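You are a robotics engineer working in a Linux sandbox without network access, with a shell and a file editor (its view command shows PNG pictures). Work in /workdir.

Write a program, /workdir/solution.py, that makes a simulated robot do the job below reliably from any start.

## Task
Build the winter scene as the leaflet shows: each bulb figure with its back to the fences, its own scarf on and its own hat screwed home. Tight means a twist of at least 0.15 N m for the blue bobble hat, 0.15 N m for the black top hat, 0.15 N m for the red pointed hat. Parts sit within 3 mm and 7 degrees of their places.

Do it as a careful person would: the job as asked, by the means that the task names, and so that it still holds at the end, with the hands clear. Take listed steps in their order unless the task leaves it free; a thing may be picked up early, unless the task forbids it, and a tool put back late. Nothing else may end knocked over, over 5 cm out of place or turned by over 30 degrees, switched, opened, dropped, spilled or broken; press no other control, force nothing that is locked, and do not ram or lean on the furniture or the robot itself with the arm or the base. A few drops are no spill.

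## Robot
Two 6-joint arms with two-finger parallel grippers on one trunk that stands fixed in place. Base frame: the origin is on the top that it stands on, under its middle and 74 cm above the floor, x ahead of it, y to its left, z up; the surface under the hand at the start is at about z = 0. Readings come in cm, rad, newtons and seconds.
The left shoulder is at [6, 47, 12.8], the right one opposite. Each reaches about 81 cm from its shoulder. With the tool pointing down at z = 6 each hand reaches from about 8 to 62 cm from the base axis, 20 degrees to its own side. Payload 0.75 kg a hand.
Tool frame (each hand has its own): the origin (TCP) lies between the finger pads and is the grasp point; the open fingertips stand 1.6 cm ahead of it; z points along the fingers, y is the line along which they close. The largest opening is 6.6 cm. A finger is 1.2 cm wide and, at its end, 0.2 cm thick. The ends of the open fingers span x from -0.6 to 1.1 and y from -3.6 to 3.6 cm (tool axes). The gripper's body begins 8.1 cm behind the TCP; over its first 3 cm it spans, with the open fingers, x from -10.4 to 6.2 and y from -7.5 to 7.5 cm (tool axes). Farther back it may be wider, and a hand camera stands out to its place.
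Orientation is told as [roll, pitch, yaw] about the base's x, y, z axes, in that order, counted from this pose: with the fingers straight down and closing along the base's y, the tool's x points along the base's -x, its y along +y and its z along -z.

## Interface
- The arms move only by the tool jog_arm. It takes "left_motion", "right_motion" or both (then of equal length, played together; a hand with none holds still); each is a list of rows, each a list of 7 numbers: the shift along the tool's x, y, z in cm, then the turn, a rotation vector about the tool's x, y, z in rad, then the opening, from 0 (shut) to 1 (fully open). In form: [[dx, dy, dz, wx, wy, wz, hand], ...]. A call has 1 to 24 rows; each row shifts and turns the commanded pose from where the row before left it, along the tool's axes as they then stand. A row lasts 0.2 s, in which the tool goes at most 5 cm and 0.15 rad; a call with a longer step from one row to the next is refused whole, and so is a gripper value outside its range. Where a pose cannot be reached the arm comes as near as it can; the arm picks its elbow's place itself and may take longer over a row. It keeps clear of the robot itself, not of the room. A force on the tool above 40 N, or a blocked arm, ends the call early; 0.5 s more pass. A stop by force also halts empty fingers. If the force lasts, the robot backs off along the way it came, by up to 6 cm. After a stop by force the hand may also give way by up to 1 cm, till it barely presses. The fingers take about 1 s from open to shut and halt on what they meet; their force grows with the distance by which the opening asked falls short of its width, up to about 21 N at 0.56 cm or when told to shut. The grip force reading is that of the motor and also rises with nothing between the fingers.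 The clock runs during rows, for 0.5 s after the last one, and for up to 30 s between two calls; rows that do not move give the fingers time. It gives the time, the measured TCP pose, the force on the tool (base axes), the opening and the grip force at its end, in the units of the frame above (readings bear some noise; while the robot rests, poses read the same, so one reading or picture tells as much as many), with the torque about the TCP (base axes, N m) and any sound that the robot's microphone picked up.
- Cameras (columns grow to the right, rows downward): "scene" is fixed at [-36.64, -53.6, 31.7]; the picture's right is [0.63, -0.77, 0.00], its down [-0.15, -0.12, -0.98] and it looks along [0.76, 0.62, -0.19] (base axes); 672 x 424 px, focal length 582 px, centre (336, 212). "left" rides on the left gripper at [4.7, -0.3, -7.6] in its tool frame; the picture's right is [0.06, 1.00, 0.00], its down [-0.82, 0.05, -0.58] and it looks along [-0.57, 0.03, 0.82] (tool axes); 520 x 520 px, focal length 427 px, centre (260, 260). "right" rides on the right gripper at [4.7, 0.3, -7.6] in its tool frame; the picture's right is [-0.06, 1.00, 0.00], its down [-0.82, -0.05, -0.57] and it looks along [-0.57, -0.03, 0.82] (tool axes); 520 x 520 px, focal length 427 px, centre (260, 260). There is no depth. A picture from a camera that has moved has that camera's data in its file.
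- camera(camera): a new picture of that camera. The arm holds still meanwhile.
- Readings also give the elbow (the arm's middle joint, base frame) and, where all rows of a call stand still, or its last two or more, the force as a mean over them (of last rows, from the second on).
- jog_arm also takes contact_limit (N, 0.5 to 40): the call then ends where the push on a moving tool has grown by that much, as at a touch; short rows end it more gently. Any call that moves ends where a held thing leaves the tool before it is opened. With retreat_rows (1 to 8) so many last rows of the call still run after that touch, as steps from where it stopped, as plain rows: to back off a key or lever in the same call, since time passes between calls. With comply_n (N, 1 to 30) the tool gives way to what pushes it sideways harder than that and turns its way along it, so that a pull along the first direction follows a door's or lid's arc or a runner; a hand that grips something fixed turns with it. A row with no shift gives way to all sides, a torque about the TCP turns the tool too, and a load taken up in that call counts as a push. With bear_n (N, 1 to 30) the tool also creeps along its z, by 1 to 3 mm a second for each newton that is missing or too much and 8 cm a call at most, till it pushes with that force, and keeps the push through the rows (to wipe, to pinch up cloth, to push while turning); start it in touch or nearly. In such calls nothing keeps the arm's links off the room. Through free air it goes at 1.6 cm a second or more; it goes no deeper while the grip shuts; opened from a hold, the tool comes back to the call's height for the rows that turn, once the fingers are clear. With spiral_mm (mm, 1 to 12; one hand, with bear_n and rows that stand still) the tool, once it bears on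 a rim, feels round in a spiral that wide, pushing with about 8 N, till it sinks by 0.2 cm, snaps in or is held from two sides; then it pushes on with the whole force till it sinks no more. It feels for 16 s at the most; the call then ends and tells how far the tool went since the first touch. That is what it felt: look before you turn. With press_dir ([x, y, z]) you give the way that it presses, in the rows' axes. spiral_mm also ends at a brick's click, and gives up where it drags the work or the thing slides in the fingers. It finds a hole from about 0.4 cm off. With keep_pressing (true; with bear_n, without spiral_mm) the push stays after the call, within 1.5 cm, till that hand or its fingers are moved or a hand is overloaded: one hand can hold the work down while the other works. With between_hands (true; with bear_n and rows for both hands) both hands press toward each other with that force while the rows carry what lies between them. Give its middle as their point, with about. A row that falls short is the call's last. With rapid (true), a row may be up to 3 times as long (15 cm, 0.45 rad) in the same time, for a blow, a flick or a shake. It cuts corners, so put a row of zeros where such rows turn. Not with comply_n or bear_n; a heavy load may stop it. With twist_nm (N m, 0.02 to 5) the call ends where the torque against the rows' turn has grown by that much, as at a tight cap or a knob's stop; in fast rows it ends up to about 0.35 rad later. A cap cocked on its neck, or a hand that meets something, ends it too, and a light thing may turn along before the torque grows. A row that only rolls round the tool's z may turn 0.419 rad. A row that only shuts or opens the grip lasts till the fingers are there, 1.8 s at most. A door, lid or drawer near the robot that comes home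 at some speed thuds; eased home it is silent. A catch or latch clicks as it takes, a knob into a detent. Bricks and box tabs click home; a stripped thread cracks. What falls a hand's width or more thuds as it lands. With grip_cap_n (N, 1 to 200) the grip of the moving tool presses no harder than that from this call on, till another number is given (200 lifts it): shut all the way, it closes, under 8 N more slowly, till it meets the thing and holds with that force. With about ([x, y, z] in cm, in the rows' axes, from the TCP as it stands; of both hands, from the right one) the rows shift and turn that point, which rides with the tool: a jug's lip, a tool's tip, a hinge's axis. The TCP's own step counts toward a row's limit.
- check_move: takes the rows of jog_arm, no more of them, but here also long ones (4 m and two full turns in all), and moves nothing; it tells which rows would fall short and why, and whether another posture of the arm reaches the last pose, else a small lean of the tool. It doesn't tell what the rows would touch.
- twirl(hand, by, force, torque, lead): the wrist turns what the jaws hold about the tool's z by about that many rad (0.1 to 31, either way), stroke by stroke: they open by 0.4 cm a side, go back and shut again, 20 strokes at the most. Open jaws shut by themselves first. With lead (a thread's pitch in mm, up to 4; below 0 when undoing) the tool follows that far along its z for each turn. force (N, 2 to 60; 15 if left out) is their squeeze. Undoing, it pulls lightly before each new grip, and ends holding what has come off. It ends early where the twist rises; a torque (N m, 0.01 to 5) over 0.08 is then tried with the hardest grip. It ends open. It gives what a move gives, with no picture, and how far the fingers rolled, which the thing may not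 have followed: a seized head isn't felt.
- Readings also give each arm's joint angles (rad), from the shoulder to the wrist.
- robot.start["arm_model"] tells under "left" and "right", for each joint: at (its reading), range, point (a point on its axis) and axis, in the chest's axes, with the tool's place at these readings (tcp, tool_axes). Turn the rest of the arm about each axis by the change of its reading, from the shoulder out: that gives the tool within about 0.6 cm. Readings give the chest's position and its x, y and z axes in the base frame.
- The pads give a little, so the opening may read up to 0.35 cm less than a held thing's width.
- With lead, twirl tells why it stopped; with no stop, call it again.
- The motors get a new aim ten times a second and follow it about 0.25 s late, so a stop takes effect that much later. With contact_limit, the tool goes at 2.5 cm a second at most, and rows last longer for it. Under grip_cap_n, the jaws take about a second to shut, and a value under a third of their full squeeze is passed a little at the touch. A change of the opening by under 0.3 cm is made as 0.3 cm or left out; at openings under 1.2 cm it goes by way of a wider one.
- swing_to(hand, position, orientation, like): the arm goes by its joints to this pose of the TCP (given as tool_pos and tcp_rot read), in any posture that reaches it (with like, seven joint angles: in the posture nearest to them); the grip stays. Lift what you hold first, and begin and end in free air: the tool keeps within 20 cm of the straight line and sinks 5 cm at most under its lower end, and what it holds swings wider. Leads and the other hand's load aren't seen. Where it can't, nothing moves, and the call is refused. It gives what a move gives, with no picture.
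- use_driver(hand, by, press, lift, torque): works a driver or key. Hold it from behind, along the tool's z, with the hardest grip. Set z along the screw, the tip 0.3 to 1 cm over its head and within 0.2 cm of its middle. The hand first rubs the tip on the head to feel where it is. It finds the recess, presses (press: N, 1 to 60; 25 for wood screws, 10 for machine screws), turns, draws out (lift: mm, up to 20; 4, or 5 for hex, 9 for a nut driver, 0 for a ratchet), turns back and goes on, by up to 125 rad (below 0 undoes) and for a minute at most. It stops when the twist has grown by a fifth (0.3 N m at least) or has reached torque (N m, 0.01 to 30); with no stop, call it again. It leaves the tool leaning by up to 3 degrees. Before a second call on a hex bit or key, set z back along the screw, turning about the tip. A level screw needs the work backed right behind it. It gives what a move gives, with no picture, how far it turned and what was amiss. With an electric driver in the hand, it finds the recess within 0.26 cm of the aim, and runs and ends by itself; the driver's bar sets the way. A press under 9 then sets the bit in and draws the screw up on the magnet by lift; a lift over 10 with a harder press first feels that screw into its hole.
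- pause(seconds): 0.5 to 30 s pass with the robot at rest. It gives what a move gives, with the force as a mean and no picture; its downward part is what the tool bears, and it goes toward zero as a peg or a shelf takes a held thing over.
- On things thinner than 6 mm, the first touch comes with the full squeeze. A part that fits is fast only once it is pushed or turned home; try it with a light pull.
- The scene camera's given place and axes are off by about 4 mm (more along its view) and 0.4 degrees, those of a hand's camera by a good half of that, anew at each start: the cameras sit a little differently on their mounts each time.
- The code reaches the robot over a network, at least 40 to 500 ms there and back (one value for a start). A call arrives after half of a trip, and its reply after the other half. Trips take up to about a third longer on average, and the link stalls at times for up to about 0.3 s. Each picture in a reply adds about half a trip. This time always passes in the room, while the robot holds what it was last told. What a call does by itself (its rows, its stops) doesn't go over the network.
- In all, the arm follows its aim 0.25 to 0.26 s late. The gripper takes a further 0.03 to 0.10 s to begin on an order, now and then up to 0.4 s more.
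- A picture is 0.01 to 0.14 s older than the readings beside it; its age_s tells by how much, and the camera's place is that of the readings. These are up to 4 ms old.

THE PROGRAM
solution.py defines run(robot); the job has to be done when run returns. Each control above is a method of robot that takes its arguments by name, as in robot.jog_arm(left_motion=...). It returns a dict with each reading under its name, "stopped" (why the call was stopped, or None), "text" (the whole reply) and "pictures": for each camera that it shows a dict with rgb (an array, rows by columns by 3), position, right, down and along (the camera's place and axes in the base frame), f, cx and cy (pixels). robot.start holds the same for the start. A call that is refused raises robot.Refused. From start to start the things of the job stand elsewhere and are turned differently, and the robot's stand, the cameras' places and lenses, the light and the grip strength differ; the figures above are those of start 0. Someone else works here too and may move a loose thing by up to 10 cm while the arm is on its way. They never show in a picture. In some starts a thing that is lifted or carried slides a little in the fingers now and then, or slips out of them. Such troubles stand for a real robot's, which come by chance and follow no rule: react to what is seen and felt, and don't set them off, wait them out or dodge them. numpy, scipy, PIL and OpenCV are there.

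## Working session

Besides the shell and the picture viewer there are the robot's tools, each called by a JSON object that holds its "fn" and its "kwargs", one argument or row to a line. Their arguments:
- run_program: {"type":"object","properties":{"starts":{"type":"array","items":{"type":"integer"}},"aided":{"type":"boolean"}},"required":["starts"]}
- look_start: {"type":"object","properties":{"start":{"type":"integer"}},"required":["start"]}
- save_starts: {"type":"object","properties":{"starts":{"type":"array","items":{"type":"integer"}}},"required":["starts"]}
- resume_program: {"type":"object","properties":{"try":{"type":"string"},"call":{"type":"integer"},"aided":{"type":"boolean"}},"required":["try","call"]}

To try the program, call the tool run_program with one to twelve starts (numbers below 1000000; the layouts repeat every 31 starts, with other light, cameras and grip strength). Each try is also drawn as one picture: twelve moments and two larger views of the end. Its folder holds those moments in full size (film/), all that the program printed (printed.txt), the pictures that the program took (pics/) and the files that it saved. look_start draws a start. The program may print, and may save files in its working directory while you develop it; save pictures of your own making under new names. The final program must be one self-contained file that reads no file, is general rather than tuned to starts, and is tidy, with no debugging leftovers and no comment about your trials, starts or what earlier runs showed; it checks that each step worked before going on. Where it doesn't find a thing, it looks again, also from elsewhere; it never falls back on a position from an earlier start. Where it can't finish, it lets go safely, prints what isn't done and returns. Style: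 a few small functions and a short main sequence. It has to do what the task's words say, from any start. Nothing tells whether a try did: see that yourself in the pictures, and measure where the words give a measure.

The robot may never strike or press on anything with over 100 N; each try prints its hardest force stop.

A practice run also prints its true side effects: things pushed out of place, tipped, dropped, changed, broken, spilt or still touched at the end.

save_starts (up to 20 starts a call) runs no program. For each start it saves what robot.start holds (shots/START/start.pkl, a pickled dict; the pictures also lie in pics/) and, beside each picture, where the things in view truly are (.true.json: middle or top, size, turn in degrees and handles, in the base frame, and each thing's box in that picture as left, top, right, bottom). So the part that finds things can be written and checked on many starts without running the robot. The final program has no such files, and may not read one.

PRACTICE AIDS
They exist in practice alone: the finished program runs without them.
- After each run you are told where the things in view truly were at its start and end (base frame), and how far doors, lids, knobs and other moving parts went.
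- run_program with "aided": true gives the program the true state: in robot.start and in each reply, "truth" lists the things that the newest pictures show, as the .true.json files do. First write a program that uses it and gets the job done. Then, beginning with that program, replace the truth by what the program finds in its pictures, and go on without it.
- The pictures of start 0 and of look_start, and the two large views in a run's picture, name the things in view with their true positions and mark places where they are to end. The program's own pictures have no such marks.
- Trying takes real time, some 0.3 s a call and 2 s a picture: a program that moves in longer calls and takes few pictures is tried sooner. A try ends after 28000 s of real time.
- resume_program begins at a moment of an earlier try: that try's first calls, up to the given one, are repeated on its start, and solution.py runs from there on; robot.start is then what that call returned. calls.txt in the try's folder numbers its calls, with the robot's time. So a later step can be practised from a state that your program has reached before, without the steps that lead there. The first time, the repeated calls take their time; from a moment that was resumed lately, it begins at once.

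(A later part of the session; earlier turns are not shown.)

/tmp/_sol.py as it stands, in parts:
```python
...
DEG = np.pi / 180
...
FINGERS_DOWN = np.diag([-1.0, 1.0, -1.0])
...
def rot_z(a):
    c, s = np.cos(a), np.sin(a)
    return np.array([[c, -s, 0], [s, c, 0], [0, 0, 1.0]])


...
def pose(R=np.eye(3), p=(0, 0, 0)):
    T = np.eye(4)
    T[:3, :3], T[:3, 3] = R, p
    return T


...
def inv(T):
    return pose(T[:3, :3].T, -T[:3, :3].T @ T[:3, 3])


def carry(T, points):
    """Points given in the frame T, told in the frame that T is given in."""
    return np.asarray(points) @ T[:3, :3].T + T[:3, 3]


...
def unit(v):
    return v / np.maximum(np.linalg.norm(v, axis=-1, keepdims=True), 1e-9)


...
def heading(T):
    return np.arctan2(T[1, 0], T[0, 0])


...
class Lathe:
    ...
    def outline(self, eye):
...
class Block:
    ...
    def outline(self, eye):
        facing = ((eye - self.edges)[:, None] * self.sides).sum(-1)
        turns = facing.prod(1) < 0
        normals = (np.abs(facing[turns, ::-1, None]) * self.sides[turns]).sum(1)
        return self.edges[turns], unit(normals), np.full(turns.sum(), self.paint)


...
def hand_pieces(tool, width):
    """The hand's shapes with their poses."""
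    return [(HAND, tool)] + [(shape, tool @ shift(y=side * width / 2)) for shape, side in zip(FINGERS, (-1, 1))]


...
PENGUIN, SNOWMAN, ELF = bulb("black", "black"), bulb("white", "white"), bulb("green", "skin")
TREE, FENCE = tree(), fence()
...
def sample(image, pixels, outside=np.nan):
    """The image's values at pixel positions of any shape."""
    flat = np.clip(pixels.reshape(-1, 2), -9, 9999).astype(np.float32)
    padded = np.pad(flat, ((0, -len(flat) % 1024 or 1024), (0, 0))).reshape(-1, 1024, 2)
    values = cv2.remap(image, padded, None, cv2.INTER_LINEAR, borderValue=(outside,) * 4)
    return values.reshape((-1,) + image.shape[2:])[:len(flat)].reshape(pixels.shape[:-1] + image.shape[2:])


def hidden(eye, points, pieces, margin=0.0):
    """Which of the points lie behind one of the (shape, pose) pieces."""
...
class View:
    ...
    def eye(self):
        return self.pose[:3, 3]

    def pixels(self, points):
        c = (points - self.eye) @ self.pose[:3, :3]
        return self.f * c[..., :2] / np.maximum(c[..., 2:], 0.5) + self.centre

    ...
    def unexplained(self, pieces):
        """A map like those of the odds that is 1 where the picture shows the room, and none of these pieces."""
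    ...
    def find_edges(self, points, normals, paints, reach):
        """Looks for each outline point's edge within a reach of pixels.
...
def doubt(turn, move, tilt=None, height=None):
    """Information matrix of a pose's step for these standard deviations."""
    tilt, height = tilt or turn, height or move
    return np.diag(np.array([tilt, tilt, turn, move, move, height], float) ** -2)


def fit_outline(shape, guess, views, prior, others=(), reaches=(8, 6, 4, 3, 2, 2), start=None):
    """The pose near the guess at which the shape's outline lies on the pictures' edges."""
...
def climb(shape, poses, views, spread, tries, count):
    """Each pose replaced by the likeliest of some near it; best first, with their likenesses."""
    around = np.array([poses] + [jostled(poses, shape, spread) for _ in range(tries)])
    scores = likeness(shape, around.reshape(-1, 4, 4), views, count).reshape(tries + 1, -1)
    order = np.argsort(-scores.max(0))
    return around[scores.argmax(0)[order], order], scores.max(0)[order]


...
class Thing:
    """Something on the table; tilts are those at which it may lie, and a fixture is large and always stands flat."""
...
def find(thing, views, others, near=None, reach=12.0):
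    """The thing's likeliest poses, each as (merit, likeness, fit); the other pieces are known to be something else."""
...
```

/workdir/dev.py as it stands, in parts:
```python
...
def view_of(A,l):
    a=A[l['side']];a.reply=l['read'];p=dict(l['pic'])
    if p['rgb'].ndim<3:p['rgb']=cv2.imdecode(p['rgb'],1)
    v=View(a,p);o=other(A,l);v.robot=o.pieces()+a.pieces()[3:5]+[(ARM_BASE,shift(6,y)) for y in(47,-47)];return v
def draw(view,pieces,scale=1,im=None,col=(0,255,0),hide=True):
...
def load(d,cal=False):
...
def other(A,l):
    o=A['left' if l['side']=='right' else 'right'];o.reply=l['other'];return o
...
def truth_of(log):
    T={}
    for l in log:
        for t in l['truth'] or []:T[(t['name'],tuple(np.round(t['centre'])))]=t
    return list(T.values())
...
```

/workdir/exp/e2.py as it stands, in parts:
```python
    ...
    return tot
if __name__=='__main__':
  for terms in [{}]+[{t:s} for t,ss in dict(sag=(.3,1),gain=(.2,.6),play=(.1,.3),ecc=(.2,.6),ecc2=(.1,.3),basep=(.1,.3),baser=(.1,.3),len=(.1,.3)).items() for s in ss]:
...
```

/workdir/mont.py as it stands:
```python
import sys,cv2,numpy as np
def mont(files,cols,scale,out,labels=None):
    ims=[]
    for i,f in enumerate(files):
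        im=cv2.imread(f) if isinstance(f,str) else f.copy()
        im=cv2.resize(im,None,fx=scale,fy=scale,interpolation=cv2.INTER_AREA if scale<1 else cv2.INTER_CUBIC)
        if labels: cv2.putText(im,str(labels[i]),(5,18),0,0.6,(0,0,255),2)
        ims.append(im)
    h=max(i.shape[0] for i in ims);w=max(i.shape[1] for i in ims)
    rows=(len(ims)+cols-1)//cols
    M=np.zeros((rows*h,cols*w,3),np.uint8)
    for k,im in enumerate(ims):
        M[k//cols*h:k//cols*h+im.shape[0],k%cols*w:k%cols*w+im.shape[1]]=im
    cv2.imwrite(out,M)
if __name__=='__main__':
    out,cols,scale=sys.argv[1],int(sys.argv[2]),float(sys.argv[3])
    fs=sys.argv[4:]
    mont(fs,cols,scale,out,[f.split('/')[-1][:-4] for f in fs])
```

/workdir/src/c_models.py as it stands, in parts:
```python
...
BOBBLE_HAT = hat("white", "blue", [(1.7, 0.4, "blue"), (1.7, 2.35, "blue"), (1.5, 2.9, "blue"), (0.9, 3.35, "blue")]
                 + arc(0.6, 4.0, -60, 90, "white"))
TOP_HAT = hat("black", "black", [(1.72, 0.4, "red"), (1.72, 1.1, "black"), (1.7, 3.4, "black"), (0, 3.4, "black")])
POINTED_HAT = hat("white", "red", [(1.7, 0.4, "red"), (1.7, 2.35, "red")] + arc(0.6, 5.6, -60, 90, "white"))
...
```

```bash
cd /workdir && cat > exp/r1.py <<'E'
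from dev import *
def inhand(run,name,sh,z):
    A,log,c=load(run);V=[];raw=[]
    if run=='12':
        B,_,_=load('11',True)
        for s in A:A[s].table_colour=B[s].table_colour
    for l in log:
        if l['tag'] in(name,name+' under') and abs(other(A,l).width-6.6)>.5:
            v=view_of(A,l);o=other(A,l);v.pose=inv(o.tool)@v.pose;w=o.width;v.robot=[];V.append(v)
    oth=hand_pieces(np.eye(4),w);best=None
    for yaw in((0,22,45,67) if sh in(PENGUIN,SNOWMAN,ELF) else (0,90) if sh is FENCE else (0,)):
        G=pose(FINGERS_DOWN@rot_z(yaw*DEG),(.25,0,z))
        P=np.array([G]);M=[(v,v.unexplained([])) for v in V]
        for s in(1,.7,.5,.3):P,_=climb(sh,P,M,s*np.array([.06,.06,.05,.4,.4,.4]),80,100)
        f=fit_outline(sh,P[0],V,doubt(.3,1),oth,(12,9,7,5,4,3,2,2))
        if best is None or f.count>best.count:best=f
    print(name,best.count,round(best.support,2),best.pose[:3,3],'sd',np.sqrt(np.diag(np.linalg.inv(best.information+doubt(1,1))))*[57,57,57,10,10,10])
    return V,best.pose,oth
def resid(sh,V,T,oth,dz=.4):
    R=[]
    for v in V:
        P,N,pa=sh.outline(carry(inv(T),v.eye));W=carry(T,P);O=N@T[:3,:3].T
        ok=~(hidden(v.eye,W+.12*O,[(sh,T)])|hidden(v.eye,W,oth,.1))
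        off,sc,lk,fd=v.find_edges(W[ok],O[ok],pa[ok],5);R.append(np.c_[P[ok],N[ok],off/sc][fd])
    R=np.concatenate(R);out=[]
    for z in np.arange(0,12,dz):
        m=(abs(R[:,2]-z)<dz/2)&(abs(R[:,5])<.8)
        if m.sum()>5:out.append('%.1f:%+.2f'%(z,np.median(R[m,6])))
    print(' '.join(out));m=R[:,5]>.8;print('up',np.median(R[m,6]) if m.any() else None,'down',np.median(R[R[:,5]<-.8,6]))
if __name__=='__main__':
  ims=[];un=[]
  for name,sh,z in(('penguin',PENGUIN,10.6),('snowman',SNOWMAN,10.6),('elf',ELF,10.6),('tree',TREE,7.4),('fence',FENCE,5.6)):
    V,T,oth=inhand('11',name,sh,z);resid(sh,V,T,oth)
    for v in(V[0],V[2]):ims.append(draw(v,[(sh,T)])[::-1,::-1][130:,65:455])
    if z>10:
        prof=np.array([[0,1.4],[1.41,1.75]]+[[3*np.cos(a),4.4+3*np.sin(a)] for a in np.linspace(-60,30,20)*DEG]+[[2.2,6.5],[1.85,7.15],[1.5,8],[1.28,9],[1.25,9.45],[1.27,11]])
        zs=np.arange(10,1.5,-.025);an=np.arange(-180,180,.6)*DEG;r=np.interp(zs,prof[:,1],prof[:,0])
        P=np.stack([r[:,None]*np.sin(an),-r[:,None]*np.cos(an),zs[:,None]+0*an],-1);W=carry(T,P)
        f=np.array([(unit(v.eye-W)*unit((P*[1,1,0])@T[:3,:3].T)).sum(-1) for v in V[:5]])
        I=np.array([sample(v.image,v.pixels(W),0) for v in V[:5]]);im=np.take_along_axis(I,f.argmax(0)[None,...,None],0)[0][...,::-1].astype(np.uint8).copy()
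        for zz in range(2,10):im[int((10-zz)*40),::6]=(255,0,255);cv2.putText(im,str(zz),(0,int((10-zz)*40)),0,.4,(0,0,255))
        for a in range(0,600,50):im[::6,a]=(255,0,255)
        un.append(im)
  mont(ims,5,1,'v/a.png');cv2.imwrite('v/b.png',np.hstack(un))
E
cp exp/r1.py _r1.py; python3 _r1.py
```

```text
penguin 467 0.56 [ 0.21  0.52 10.27] sd [0.08 0.08 0.45 0.08 0.08 0.03]
0.0:+0.02 0.4:+0.02 0.8:+0.03 1.2:-0.03 1.6:+0.06 2.0:+0.00 2.4:-0.00 2.8:+0.00 3.2:-0.01 3.6:-0.02 4.0:-0.03 4.4:-0.05 4.8:-0.07 5.2:-0.09 5.6:-0.10 6.0:-0.13 6.4:-0.10 6.8:-0.10 7.2:-0.06 7.6:-0.06 8.0:-0.03 8.4:-0.04 8.8:+0.02 9.2:+0.00 9.6:-0.00 10.0:-0.01 10.4:-0.02 10.8:+0.00 11.2:-0.11
up -0.13486415589490727 down -0.0011115873632727745
snowman 497 0.59 [-0.05  0.43 10.32] sd [0.08 0.09 0.48 0.09 0.07 0.04]
0.0:-0.05 0.4:+0.03 0.8:+0.06 1.2:-0.09 1.6:+0.08 2.0:+0.03 2.4:+0.02 2.8:+0.01 3.2:+0.00 3.6:+0.01 4.0:+0.00 4.4:-0.00 4.8:-0.00 5.2:-0.01 5.6:-0.01 6.0:-0.01 6.4:-0.01 6.8:+0.01 7.2:-0.00 7.6:+0.02 8.0:+0.04 8.4:+0.03 8.8:+0.07 9.2:+0.07 9.6:+0.00 10.0:+0.04 10.8:+0.02 11.2:-0.04
up -0.02875772370543042 down -0.10309625442083961
elf 476 0.57 [ 0.3   0.32 10.2 ] sd [0.08 0.08 0.4  0.07 0.07 0.04]
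0.0:+0.01 0.4:+0.02 0.8:+0.03 1.2:-0.03 1.6:+0.10 2.0:+0.02 2.4:-0.00 2.8:+0.00 3.2:-0.01 3.6:-0.02 4.0:-0.04 4.4:-0.06 4.8:-0.06 5.2:-0.08 5.6:-0.09 6.0:-0.10 6.4:-0.08 6.8:-0.07 7.2:-0.04 7.6:-0.03 8.0:-0.00 8.4:+0.00 8.8:+0.03 9.2:-0.00 9.6:+0.00 10.0:-0.02 10.4:-0.03 10.8:-0.02 11.2:-0.09
up -0.11059101064891519 down -0.009369569509573735
tree 444 0.51 [0.12 0.67 7.51] sd [ 0.08  0.08 57.    0.07  0.07  0.03]
0.0:-0.03 0.4:+0.03 0.8:+0.05 1.2:+0.03 1.6:+0.04 2.0:+0.01 2.4:+0.02 2.8:-0.07 3.2:-0.05 3.6:-0.03 4.0:+0.03 4.4:+0.05 4.8:+0.01 5.2:+0.01 5.6:+0.01 6.0:-0.05 6.4:-0.07 6.8:-0.06 7.2:+0.09 7.6:+0.09 8.0:-0.00 8.4:-0.05 8.8:-0.03 9.2:+0.00 9.6:-0.01
up None down 0.01603650093414847
fence 943 0.57 [-0.18 -0.04  5.37] sd [0.11 0.04 0.06 0.04 0.06 0.02]
0.0:+0.03 0.4:+0.01 0.8:+0.01 1.2:+0.02 1.6:+0.00 2.0:+0.03 2.4:-0.03 2.8:-0.02 3.2:-0.01 3.6:+0.00 4.0:+0.00 4.4:-0.02 4.8:-0.02 5.2:-0.02 5.6:-0.00 6.0:+0.03 6.4:+0.04
up 0.00010963315243429686 down 0.0010160666375864523
```

View /workdir/v/a.png

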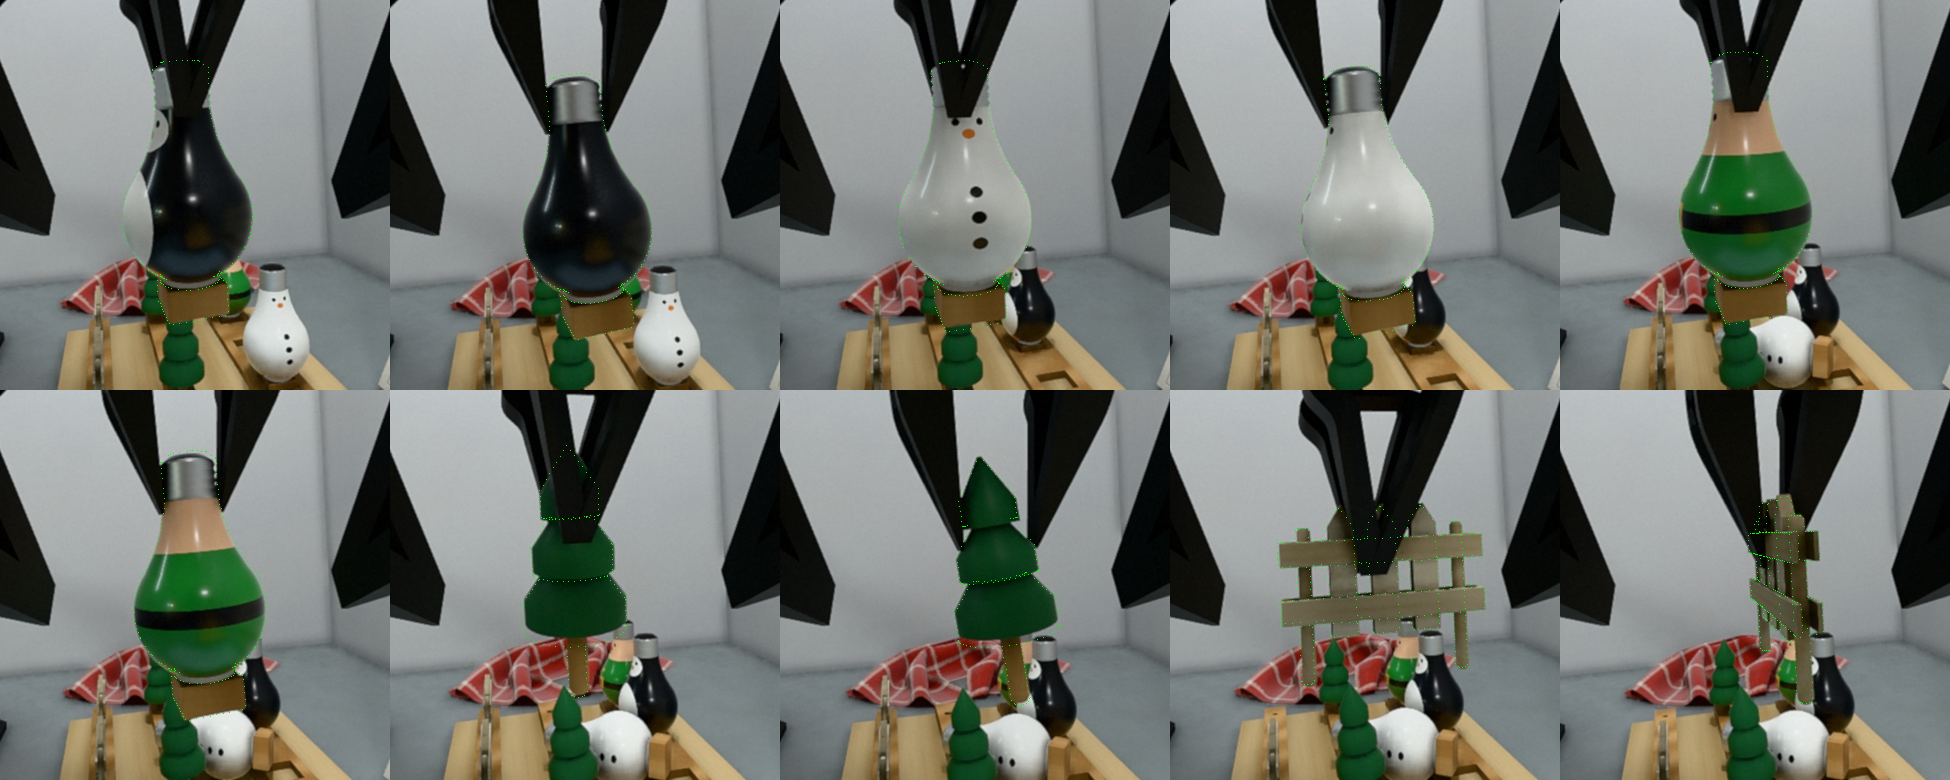

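View /workdir/v/b.png

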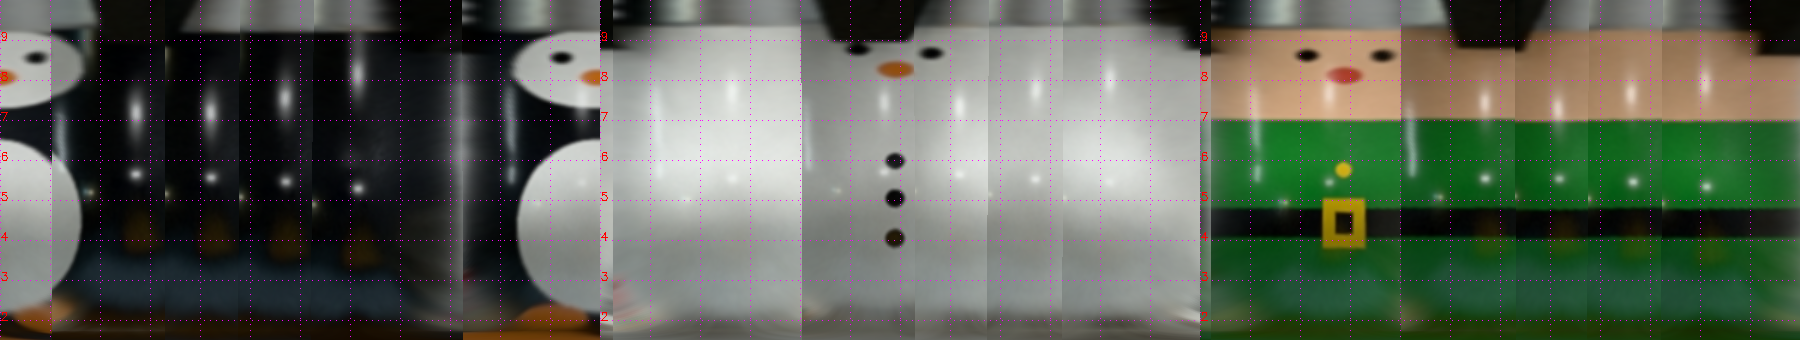

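```bash
cd /workdir && cat > _c.py <<'E'
from _r1 import *
ims=[]
for name,sh,z in(('blue b',BOBBLE_HAT,2.2),('top hat',TOP_HAT,2.2),('red scarf',SH['red scarf'],1.6)):
    V,T,oth=inhand('12',name,sh,z);resid(sh,V,T,oth,.25)
    for v in(V[0],V[2],V[-1]):
        u=v.pixels(carry(T,sh.middle));im=draw(v,[(sh,T)],2);ims.append(cv2.getRectSubPix(im,(400,400),tuple(map(float,u*2)))[::-1,::-1].copy())
A,log,c=load('12');B,_,_=load('11',True)
for s in A:A[s].table_colour=B[s].table_colour
V=[view_of(A,l) for l in log if l['tag']=='pointed'];th=Thing('p',POINTED_HAT,(108,));t=[t for t in truth_of(log) if 'pointed' in t['name']][0]
f=find(th,V,[],np.array(t['centre']),4)[0][2];print(f.count,f.support);resid(POINTED_HAT,V,f.pose,[],.25)
for v in V:
    u=v.pixels(carry(f.pose,POINTED_HAT.middle));im=draw(v,[(POINTED_HAT,f.pose)],2);ims.append(cv2.getRectSubPix(im,(400,400),tuple(map(float,u*2)))[::-1,::-1].copy())
mont(ims,4,1,'v/a.png')
E
python3 _c.py
```

```text
blue b 129 0.28 [ 0.21 -0.4   2.12] sd [ 0.21  0.19 57.    0.09  0.09  0.05]
0.0:-0.10 0.2:-0.01 0.5:+0.00 2.2:-0.04 3.0:-0.05 4.2:-0.09 4.5:-0.12
up -0.0024558335769136494 down -0.01548596675737577
top hat 163 0.43 [-0.24  0.14  2.74] sd [ 0.17  0.14 57.    0.07  0.06  0.04]
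0.0:+0.01 0.2:+0.01 0.5:+0.00 0.8:+0.06 3.5:+0.13
up -0.0032449671511536834 down -0.01816875789514434
red scarf 196 0.48 [-0.12  0.14  1.88] sd [ 0.12  0.11 57.    0.07  0.07  0.03]
0.0:+0.02 0.2:+0.00 0.5:+0.01 0.8:+0.01 1.0:-0.11
up -0.018982964857639072 down -0.026246397633772886
278 0.7413333333333333
0.0:+0.01 0.2:+0.05 0.5:+0.04 1.0:+0.10 1.2:+0.12 1.5:+0.10 1.8:+0.10 2.0:+0.10 2.2:+0.02 2.5:+0.03 2.8:+0.02 3.0:+0.02 3.2:+0.02 3.5:+0.00 3.8:+0.00 4.0:+0.01 4.2:-0.01 4.5:-0.01 4.8:-0.02 5.0:-0.06 5.2:+0.01 5.5:-0.04 5.8:-0.07 6.0:+0.02
up 0.036276173906553105 down 0.00924985612601946
```

View /workdir/v/a.png

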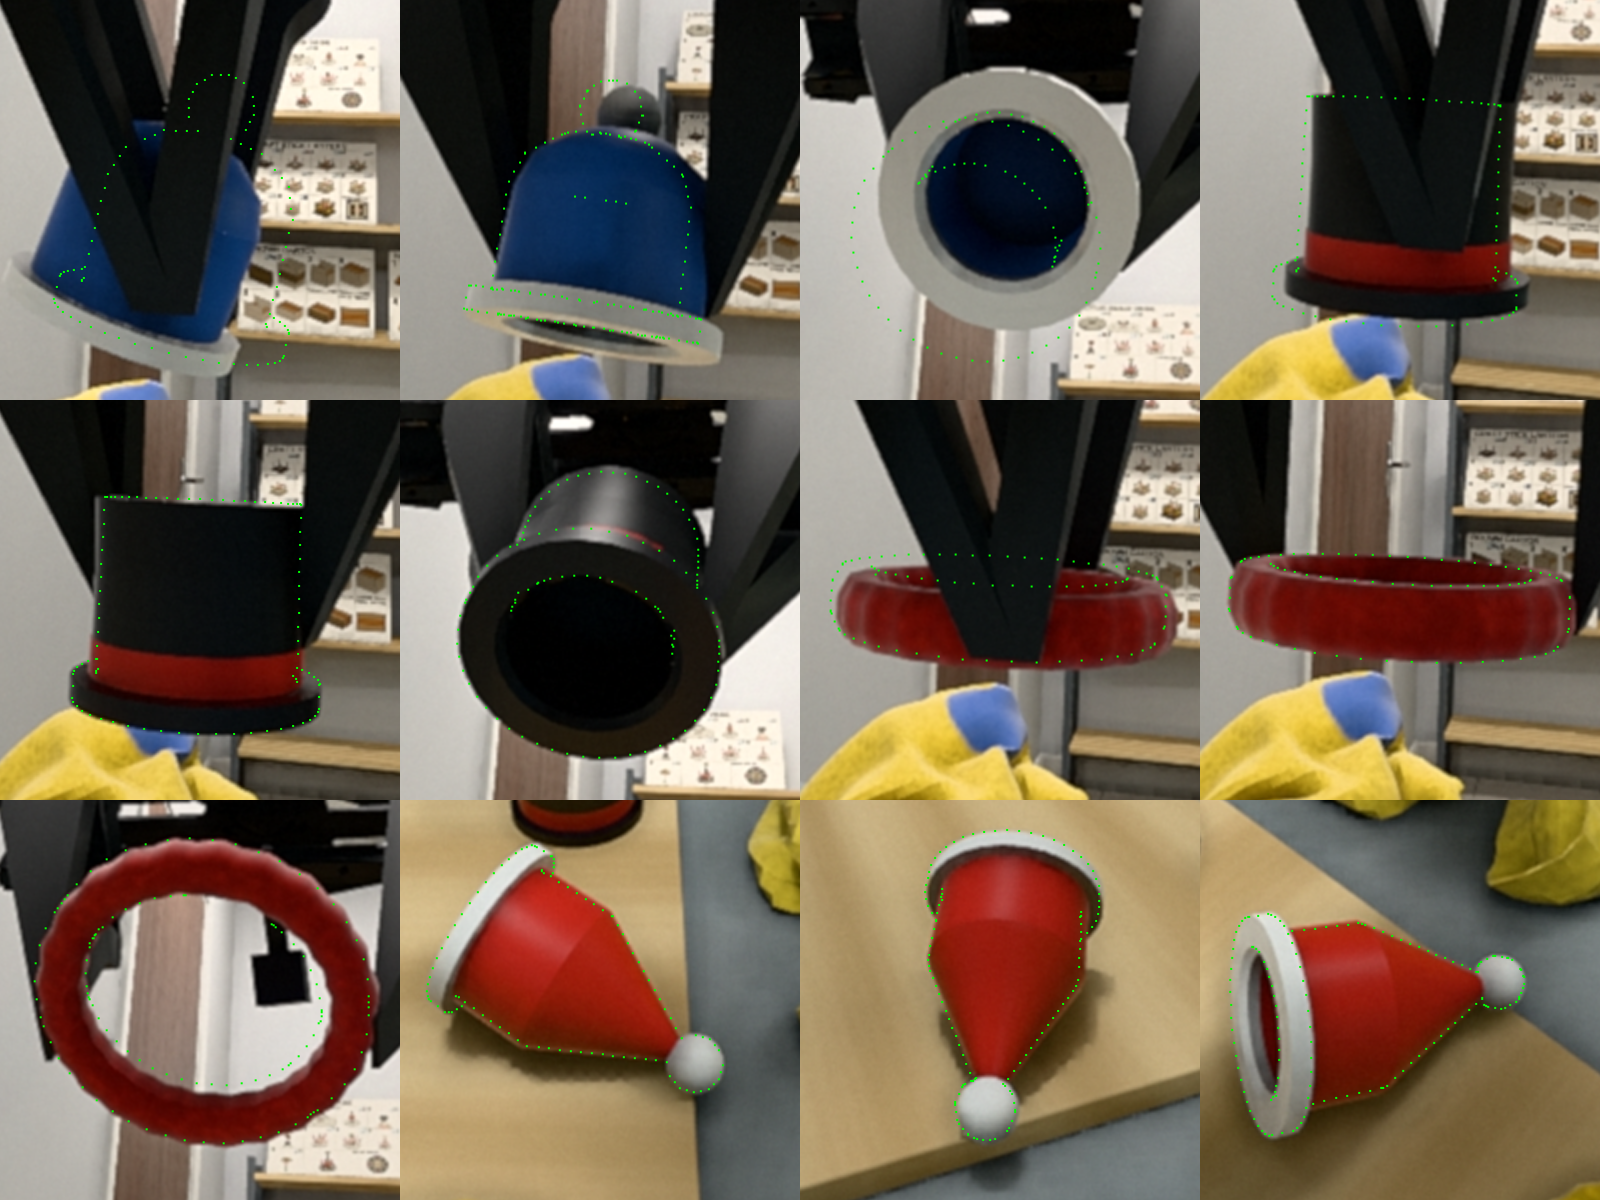

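```bash
cd /workdir && cat > _c.py <<'E'
from _r1 import *
for run,names in(('12',('blue b','top hat','red scarf')),('11',('top hat','red scarf','penguin'))):
  A,log,c=load(run)
  print({s:A[s].errors/ERROR_SPREAD for s in A})
  t=[t for t in truth_of(log) if 'plaque' in t['name']][0];G=c['plaque']@inv(pose(rot_z(t['yaw']*DEG),[*t['centre'][:2],0]));print(G[:3,3],heading(G)/DEG)
  for name in names:
    for l in log:
        if l['tag'] in(name,name+' under'):
            v=view_of(A,l);o=other(A,l)
            for t in l['truth']:
                if name in t['name'] and t['centre'][2]>10:print(name,carry(inv(o.tool),carry(G,np.array(t['centre']))),t['tilt'],t['yaw'],o.q,o.width)
E
python3 _c.py
```

```text
{'left': array([-0.04, -0.02,  0.52, -0.5 ,  0.05,  0.09,  1.  ,  0.71,  0.4 ,  0.84, -0.09, -2.4 ,  0.  ,  0.  ,  0.  ,  0.  ,  0.  ]), 'right': array([ 0.29,  0.55, -0.64,  0.38, -1.37,  1.67, -0.07, -1.2 , -0.69,  0.18,  0.85,  0.54,  0.  ,  0.  ,  0.  ,  0.  ,  0.  ])}
[0.27 0.3  0.  ] 0.17855595170026708
blue b [ 0.17 -0.01 -0.24] 20 72.0 [ 0.9   0.29  1.23 -0.02  1.65  0.8 ] 3.33
blue b [ 0.16  0.11 -0.15] 20 117.0 [ 0.91  0.29  1.25 -0.02  1.64  0.02] 3.33
blue b [ 0.02  0.25 -0.21] 19 152.0 [ 0.91  0.29  1.25 -0.02  1.64 -0.59] 3.33
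blue b [-0.11 -0.22 -0.19] 20 -18.0 [ 0.91  0.28  1.25 -0.02  1.64  2.38] 3.33
blue b [ 0.07  0.28 -0.25] 60 170.0 [ 0.68 -0.03  1.66  0.58  1.15 -1.16] 3.33
top hat [-0.03 -0.16  0.87] 0 66.0 [ 0.92  0.28  1.25 -0.03  1.64  0.82] 3.36
top hat [-0.13  0.05  0.91] 1 111.0 [ 0.91  0.28  1.25 -0.03  1.64  0.03] 3.36
top hat [-0.23  0.22  0.89] 1 146.0 [ 0.91  0.28  1.26 -0.03  1.64 -0.58] 3.33
top hat [-0.44 -0.25  0.88] 1 -24.0 [ 0.91  0.28  1.25 -0.03  1.64  2.39] 3.33
top hat [-0.25  0.2   0.87] 40 161.0 [ 0.68 -0.04  1.67  0.56  1.15 -1.15] 3.33
red scarf [-0.03 -0.07  1.39] 0 85.0 [ 0.91  0.29  1.24 -0.02  1.65  0.81] 5.6
red scarf [0.01 0.13 1.22] 1 130.0 [ 0.91  0.29  1.25 -0.03  1.64  0.02] 5.6
red scarf [-0.15  0.2   1.24] 0 166.0 [ 0.91  0.29  1.25 -0.02  1.65 -0.6 ] 5.6
red scarf [-0.29 -0.14  1.17] 0 -5.0 [ 0.91  0.29  1.25 -0.03  1.64  2.38] 5.6
red scarf [-0.13  0.29  1.25] 40 176.0 [ 0.68 -0.04  1.66  0.57  1.14 -1.15] 5.6
{'left': array([-0.04, -0.02,  0.52, -0.5 ,  0.05,  0.09,  1.  ,  0.71,  0.4 ,  0.84, -0.09, -2.4 ,  0.  ,  0.  ,  0.  ,  0.  ,  0.  ]), 'right': array([ 0.29,  0.55, -0.64,  0.38, -1.37,  1.67, -0.07, -1.2 , -0.69,  0.18,  0.85,  0.54,  0.  ,  0.  ,  0.  ,  0.  ,  0.  ])}
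[0.27 0.3  0.  ] 0.17855595170026708
top hat [-0.21 -0.09  0.87] 0 65.0 [ 0.91  0.28  1.22 -0.03  1.68  0.82] 3.33
top hat [-0.21  0.03  0.86] 1 111.0 [ 0.91  0.28  1.22 -0.03  1.67  0.03] 3.33
top hat [-0.31  0.18  0.87] 1 155.0 [ 0.91  0.28  1.21 -0.03  1.68 -0.76] 3.33
top hat [-0.5   0.14  0.88] 1 -159.0 [ 0.91  0.29  1.21 -0.03  1.67 -1.54] 3.33
top hat [-0.41 -0.2   0.86] 0 -24.0 [ 0.91  0.29  1.22 -0.03  1.68  2.39] 3.33
top hat [-0.24 -0.06  0.9 ] 0 66.0 [ 0.91  0.39  0.73 -0.03  2.05  0.82] 3.33
red scarf [0.16 0.02 1.12] 1 82.0 [ 0.9   0.28  1.22 -0.02  1.67  0.82] 5.6
red scarf [0.23 0.15 1.19] 0 128.0 [ 0.91  0.29  1.21 -0.02  1.67  0.02] 5.6
red scarf [0.08 0.21 1.14] 1 173.0 [ 0.91  0.29  1.22 -0.02  1.68 -0.76] 5.6
red scarf [-0.13  0.16  1.13] 0 -142.0 [ 0.91  0.29  1.21 -0.02  1.67 -1.55] 5.6
red scarf [-0.03 -0.22  1.13] 1 -8.0 [ 0.91  0.29  1.21 -0.02  1.67  2.38] 5.6
red scarf [ 0.19 -0.02  1.16] 0 82.0 [ 0.91  0.38  0.75 -0.02  2.04  0.82] 5.6
penguin [0.16 0.22 4.49] 5 -89.0 [0.92 0.32 1.02 0.01 1.81 0.92] 2.58
penguin [0.21 0.28 4.64] 4 -134.0 [0.92 0.32 1.03 0.01 1.79 0.13] 2.58
penguin [0.32 0.3  4.6 ] 4 -179.0 [ 0.92  0.31  1.04  0.01  1.79 -0.66] 2.58
penguin [0.4  0.21 4.58] 4 136.0 [ 0.92  0.32  1.02  0.01  1.8  -1.44] 2.58
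penguin [0.21 0.07 4.58] 3 1.0 [0.92 0.31 1.04 0.02 1.78 2.49] 2.58
penguin [0.11 0.07 4.58] 3 1.0 [0.92 0.31 1.04 0.02 1.78 2.49] 2.58
```

```bash
cd /workdir && python3 - <<'E'
from dev import *
for d in('data/8','data/4'):
  A,log,c=load(d)
  for t in truth_of(log):print({k:v for k,v in t.items() if k not in('box',)})
E
cat runs/017*/printed.txt | tail -5 | cut -c1-300; ls runs | tail -3
```

```text
{'name': 'pale blue plaque', 'centre': [28.6, 4.7, 0.9], 'size': [30.0, 14.0, 1.8], 'yaw': 20.0, 'tilt': 0, 'foot_top_z': [0.0, 1.8]}
{'name': 'penguin bulb', 'centre': [39.1, 37.8, 6.6], 'size': [6.0, 6.0, 11.5], 'yaw': -86.0, 'tilt': 0, 'foot_top_z': [0.8, 12.3]}
{'name': 'yellow scarf ring', 'centre': [26.9, -31.3, 2.0], 'size': [5.8, 5.5, 1.0], 'yaw': 94.0, 'tilt': 0, 'foot_top_z': [1.5, 2.5]}
{'name': 'snowman bulb', 'centre': [39.6, 30.3, 6.6], 'size': [6.0, 6.0, 11.5], 'yaw': 4.0, 'tilt': 0, 'foot_top_z': [0.8, 12.3]}
{'name': 'red scarf ring', 'centre': [25.8, -15.7, 2.0], 'size': [5.8, 5.5, 1.0], 'yaw': 94.0, 'tilt': 0, 'foot_top_z': [1.5, 2.5]}
{'name': 'elf bulb', 'centre': [38.5, 45.3, 6.6], 'size': [6.0, 6.0, 11.5], 'yaw': -86.0, 'tilt': 0, 'foot_top_z': [0.8, 12.3]}
{'name': 'purple scarf ring', 'centre': [26.3, -23.5, 2.0], 'size': [5.8, 5.5, 1.0], 'yaw': 94.0, 'tilt': 0, 'foot_top_z': [1.5, 2.5]}
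{'name': 'wooden fir tree', 'centre': [27.2, 45.3, 4.8], 'size': [4.0, 4.0, 9.8], 'yaw': -151.0, 'tilt': 71, 'foot_top_z': [1.0, 8.6]}
{'name': 'craft stick fence', 'centre': [22.5, 42.6, 4.0], 'size': [7.8, 0.8, 6.4], 'yaw': -86.0, 'tilt': 3, 'foot_top_z': [0.8, 7.2]}
{'name': 'wooden fir tree', 'centre': [30.7, 29.1, 5.7], 'size': [4.0, 4.0, 9.8], 'yaw': 94.0, 'tilt': 0, 'foot_top_z': [0.8, 10.6]}
{'name': 'craft stick fence', 'centre': [23.5, 30.6, 4.0], 'size': [7.8, 0.8, 6.4], 'yaw': -86.0, 'tilt': 0, 'foot_top_z': [0.8, 7.2]}
{'name': 'blue bobble hat', 'centre': [34.6, -21.5, 3.1], 'size': [4.3, 4.1, 4.6], 'yaw': 40.0, 'tilt': 0, 'foot_top_z': [0.8, 5.4]}
{'name': 'black top hat', 'centre': [42.2, -29.4, 2.5], 'size': [4.3, 4.1, 3.4], 'yaw': 88.0, 'tilt': 0, 'foot_top_z': [0.8, 4.2]}
{'name': 'red pointed hat', 'centre': [34.0, -33.2, 2.2], 'size': [4.3, 4.1, 6.2], 'yaw': 172.0, 'tilt': 109, 'foot_top_z': [-1.0, 5.4]}
{'name': 'figure board', 'centre': [32.1, 37.3, 1.2], 'size': [24.0, 26.0, 2.3], 'yaw': -86.0, 'tilt': 0, 'foot_top_z': [0.0, 2.3]}
{'name': 'yellow t-shirt', 'centre': [38.2, -46.9, 3.1], 'corners': [[30.5, -56.7, 1.9], [40.4, -55.7, 7.4], [48.6, -39.8, 0.2], [33.3, -37.6, 0.1]], 'top_z': 10.1, 'own_corners': [[39.3, -50.1, 0.9], [40.0, -47.5, 0.1], [46.8, -41.1, 0.1], [28.2, -49.6, 0.2]], 'lies_open': 0.21, 'neck': [36.5, -42.5, 0.2]}
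{'name': 'winter scene leaflet', 'centre': [57.6, 9.0, 13.3], 'size': [42.0, 19.3, 26.5], 'yaw': -89.0, 'tilt': 0, 'foot_top_z': [0.0, 26.5]}
{'name': 'hat board', 'centre': [32.3, -23.0, 0.8], 'size': [24.0, 26.0, 1.5], 'yaw': -86.0, 'tilt': 0, 'foot_top_z': [0.0, 1.5]}
{'name': 'red tea towel', 'centre': [34.1, 63.6, 1.7], 'corners': [[18.9, 62.5, 1.2], [20.4, 56.9, 0.9], [52.9, 63.5, 0.1], [53.7, 64.6, 0.1]], 'top_z': 5.3, 'own_corners': [[34.8, 54.3, 0.8], [17.1, 60.2, 0.9], [53.7, 64.6, 0.1], [33.8, 54.5, 0.1]], 'lies_open': 0.37}
{'name': 'pale blue plaque', 'centre': [33.1, 5.4, 0.9], 'size': [30.0, 14.0, 1.8], 'yaw': -156.0, 'tilt': 0, 'foot_top_z': [0.0, 1.8]}
{'name': 'penguin bulb', 'centre': [43.8, 34.0, 6.6], 'size': [6.0, 6.0, 11.5], 'yaw': -89.0, 'tilt': 0, 'foot_top_z': [0.8, 12.3]}
{'name': 'yellow scarf ring', 'centre': [31.8, -36.4, 2.0], 'size': [5.8, 5.5, 1.0], 'yaw': 90.0, 'tilt': 0, 'foot_top_z': [1.5, 2.5]}
{'name': 'snowman bulb', 'centre': [44.0, 26.5, 6.6], 'size': [6.0, 6.0, 11.5], 'yaw': 1.0, 'tilt': 0, 'foot_top_z': [0.8, 12.3]}
{'name': 'red scarf ring', 'centre': [31.9, -20.8, 2.0], 'size': [5.8, 5.5, 1.0], 'yaw': 90.0, 'tilt': 0, 'foot_top_z': [1.5, 2.5]}
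{'name': 'elf bulb', 'centre': [59.9, 45.0, 2.6], 'size': [6.0, 6.0, 11.5], 'yaw': -88.0, 'tilt': 104, 'foot_top_z': [-2.3, 7.4]}
{'name': 'purple scarf ring', 'centre': [31.8, -28.6, 2.0], 'size': [5.8, 5.5, 1.0], 'yaw': 90.0, 'tilt': 0, 'foot_top_z': [1.5, 2.5]}
{'name': 'wooden fir tree', 'centre': [36.4, 38.6, 5.7], 'size': [4.0, 4.0, 9.8], 'yaw': 85.0, 'tilt': 0, 'foot_top_z': [0.8, 10.6]}
{'name': 'craft stick fence', 'centre': [27.7, 39.7, 4.0], 'size': [7.8, 0.8, 6.4], 'yaw': -89.0, 'tilt': 0, 'foot_top_z': [0.8, 7.2]}
{'name': 'wooden fir tree', 'centre': [36.7, 30.5, 5.7], 'size': [4.0, 4.0, 9.8], 'yaw': 24.0, 'tilt': 0, 'foot_top_z': [0.8, 10.6]}
{'name': 'craft stick fence', 'centre': [28.0, 27.7, 4.0], 'size': [7.8, 0.8, 6.4], 'yaw': -89.0, 'tilt': 0, 'foot_top_z': [0.8, 7.2]}
{'name': 'blue bobble hat', 'centre': [44.8, -30.5, 3.1], 'size': [4.3, 4.1, 4.6], 'yaw': -92.0, 'tilt': 0, 'foot_top_z': [0.8, 5.4]}
{'name': 'black top hat', 'centre': [40.5, -38.5, 2.5], 'size': [4.3, 4.1, 3.4], 'yaw': 56.0, 'tilt': 0, 'foot_top_z': [0.8, 4.2]}
{'name': 'red pointed hat', 'centre': [42.4, -18.6, 2.2], 'size': [4.3, 4.1, 6.2], 'yaw': 21.0, 'tilt': 109, 'foot_top_z': [-0.7, 5.2]}
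{'name': 'figure board', 'centre': [36.8, 33.8, 1.2], 'size': [24.0, 26.0, 2.3], 'yaw': -89.0, 'tilt': 0, 'foot_top_z': [0.0, 2.3]}
{'name': 'yellow t-shirt', 'centre': [43.2, -51.9, 3.1], 'corners': [[35.5, -61.8, 1.8], [45.3, -60.8, 7.4], [53.6, -44.8, 0.2], [38.3, -42.6, 0.1]], 'top_z': 10.0, 'own_corners': [[44.3, -55.1, 0.9], [45.0, -52.5, 0.1], [51.8, -46.1, 0.1], [33.2, -54.6, 0.2]], 'lies_open': 0.21, 'neck': [41.5, -47.5, 0.2]}
{'name': 'hat board', 'centre': [37.8, -28.6, 0.8], 'size': [24.0, 26.0, 1.5], 'yaw': -90.0, 'tilt': 0, 'foot_top_z': [0.0, 1.5]}
{'name': 'winter scene leaflet', 'centre': [62.6, 0.1, 13.3], 'size': [42.0, 19.3, 26.5], 'yaw': -90.0, 'tilt': 0, 'foot_top_z': [0.0, 26.5]}
{'name': 'red tea towel', 'centre': [39.2, 58.5, 1.7], 'corners': [[23.9, 57.5, 1.2], [25.4, 51.9, 0.9], [57.9, 58.5, 0.1], [58.8, 59.6, 0.1]], 'top_z': 5.3, 'own_corners': [[39.8, 49.3, 0.8], [22.1, 55.2, 0.9], [58.8, 59.6, 0.1], [38.8, 49.5, 0.1]], 'lies_open': 0.37}
017_start6
017_start7
017_start8
```

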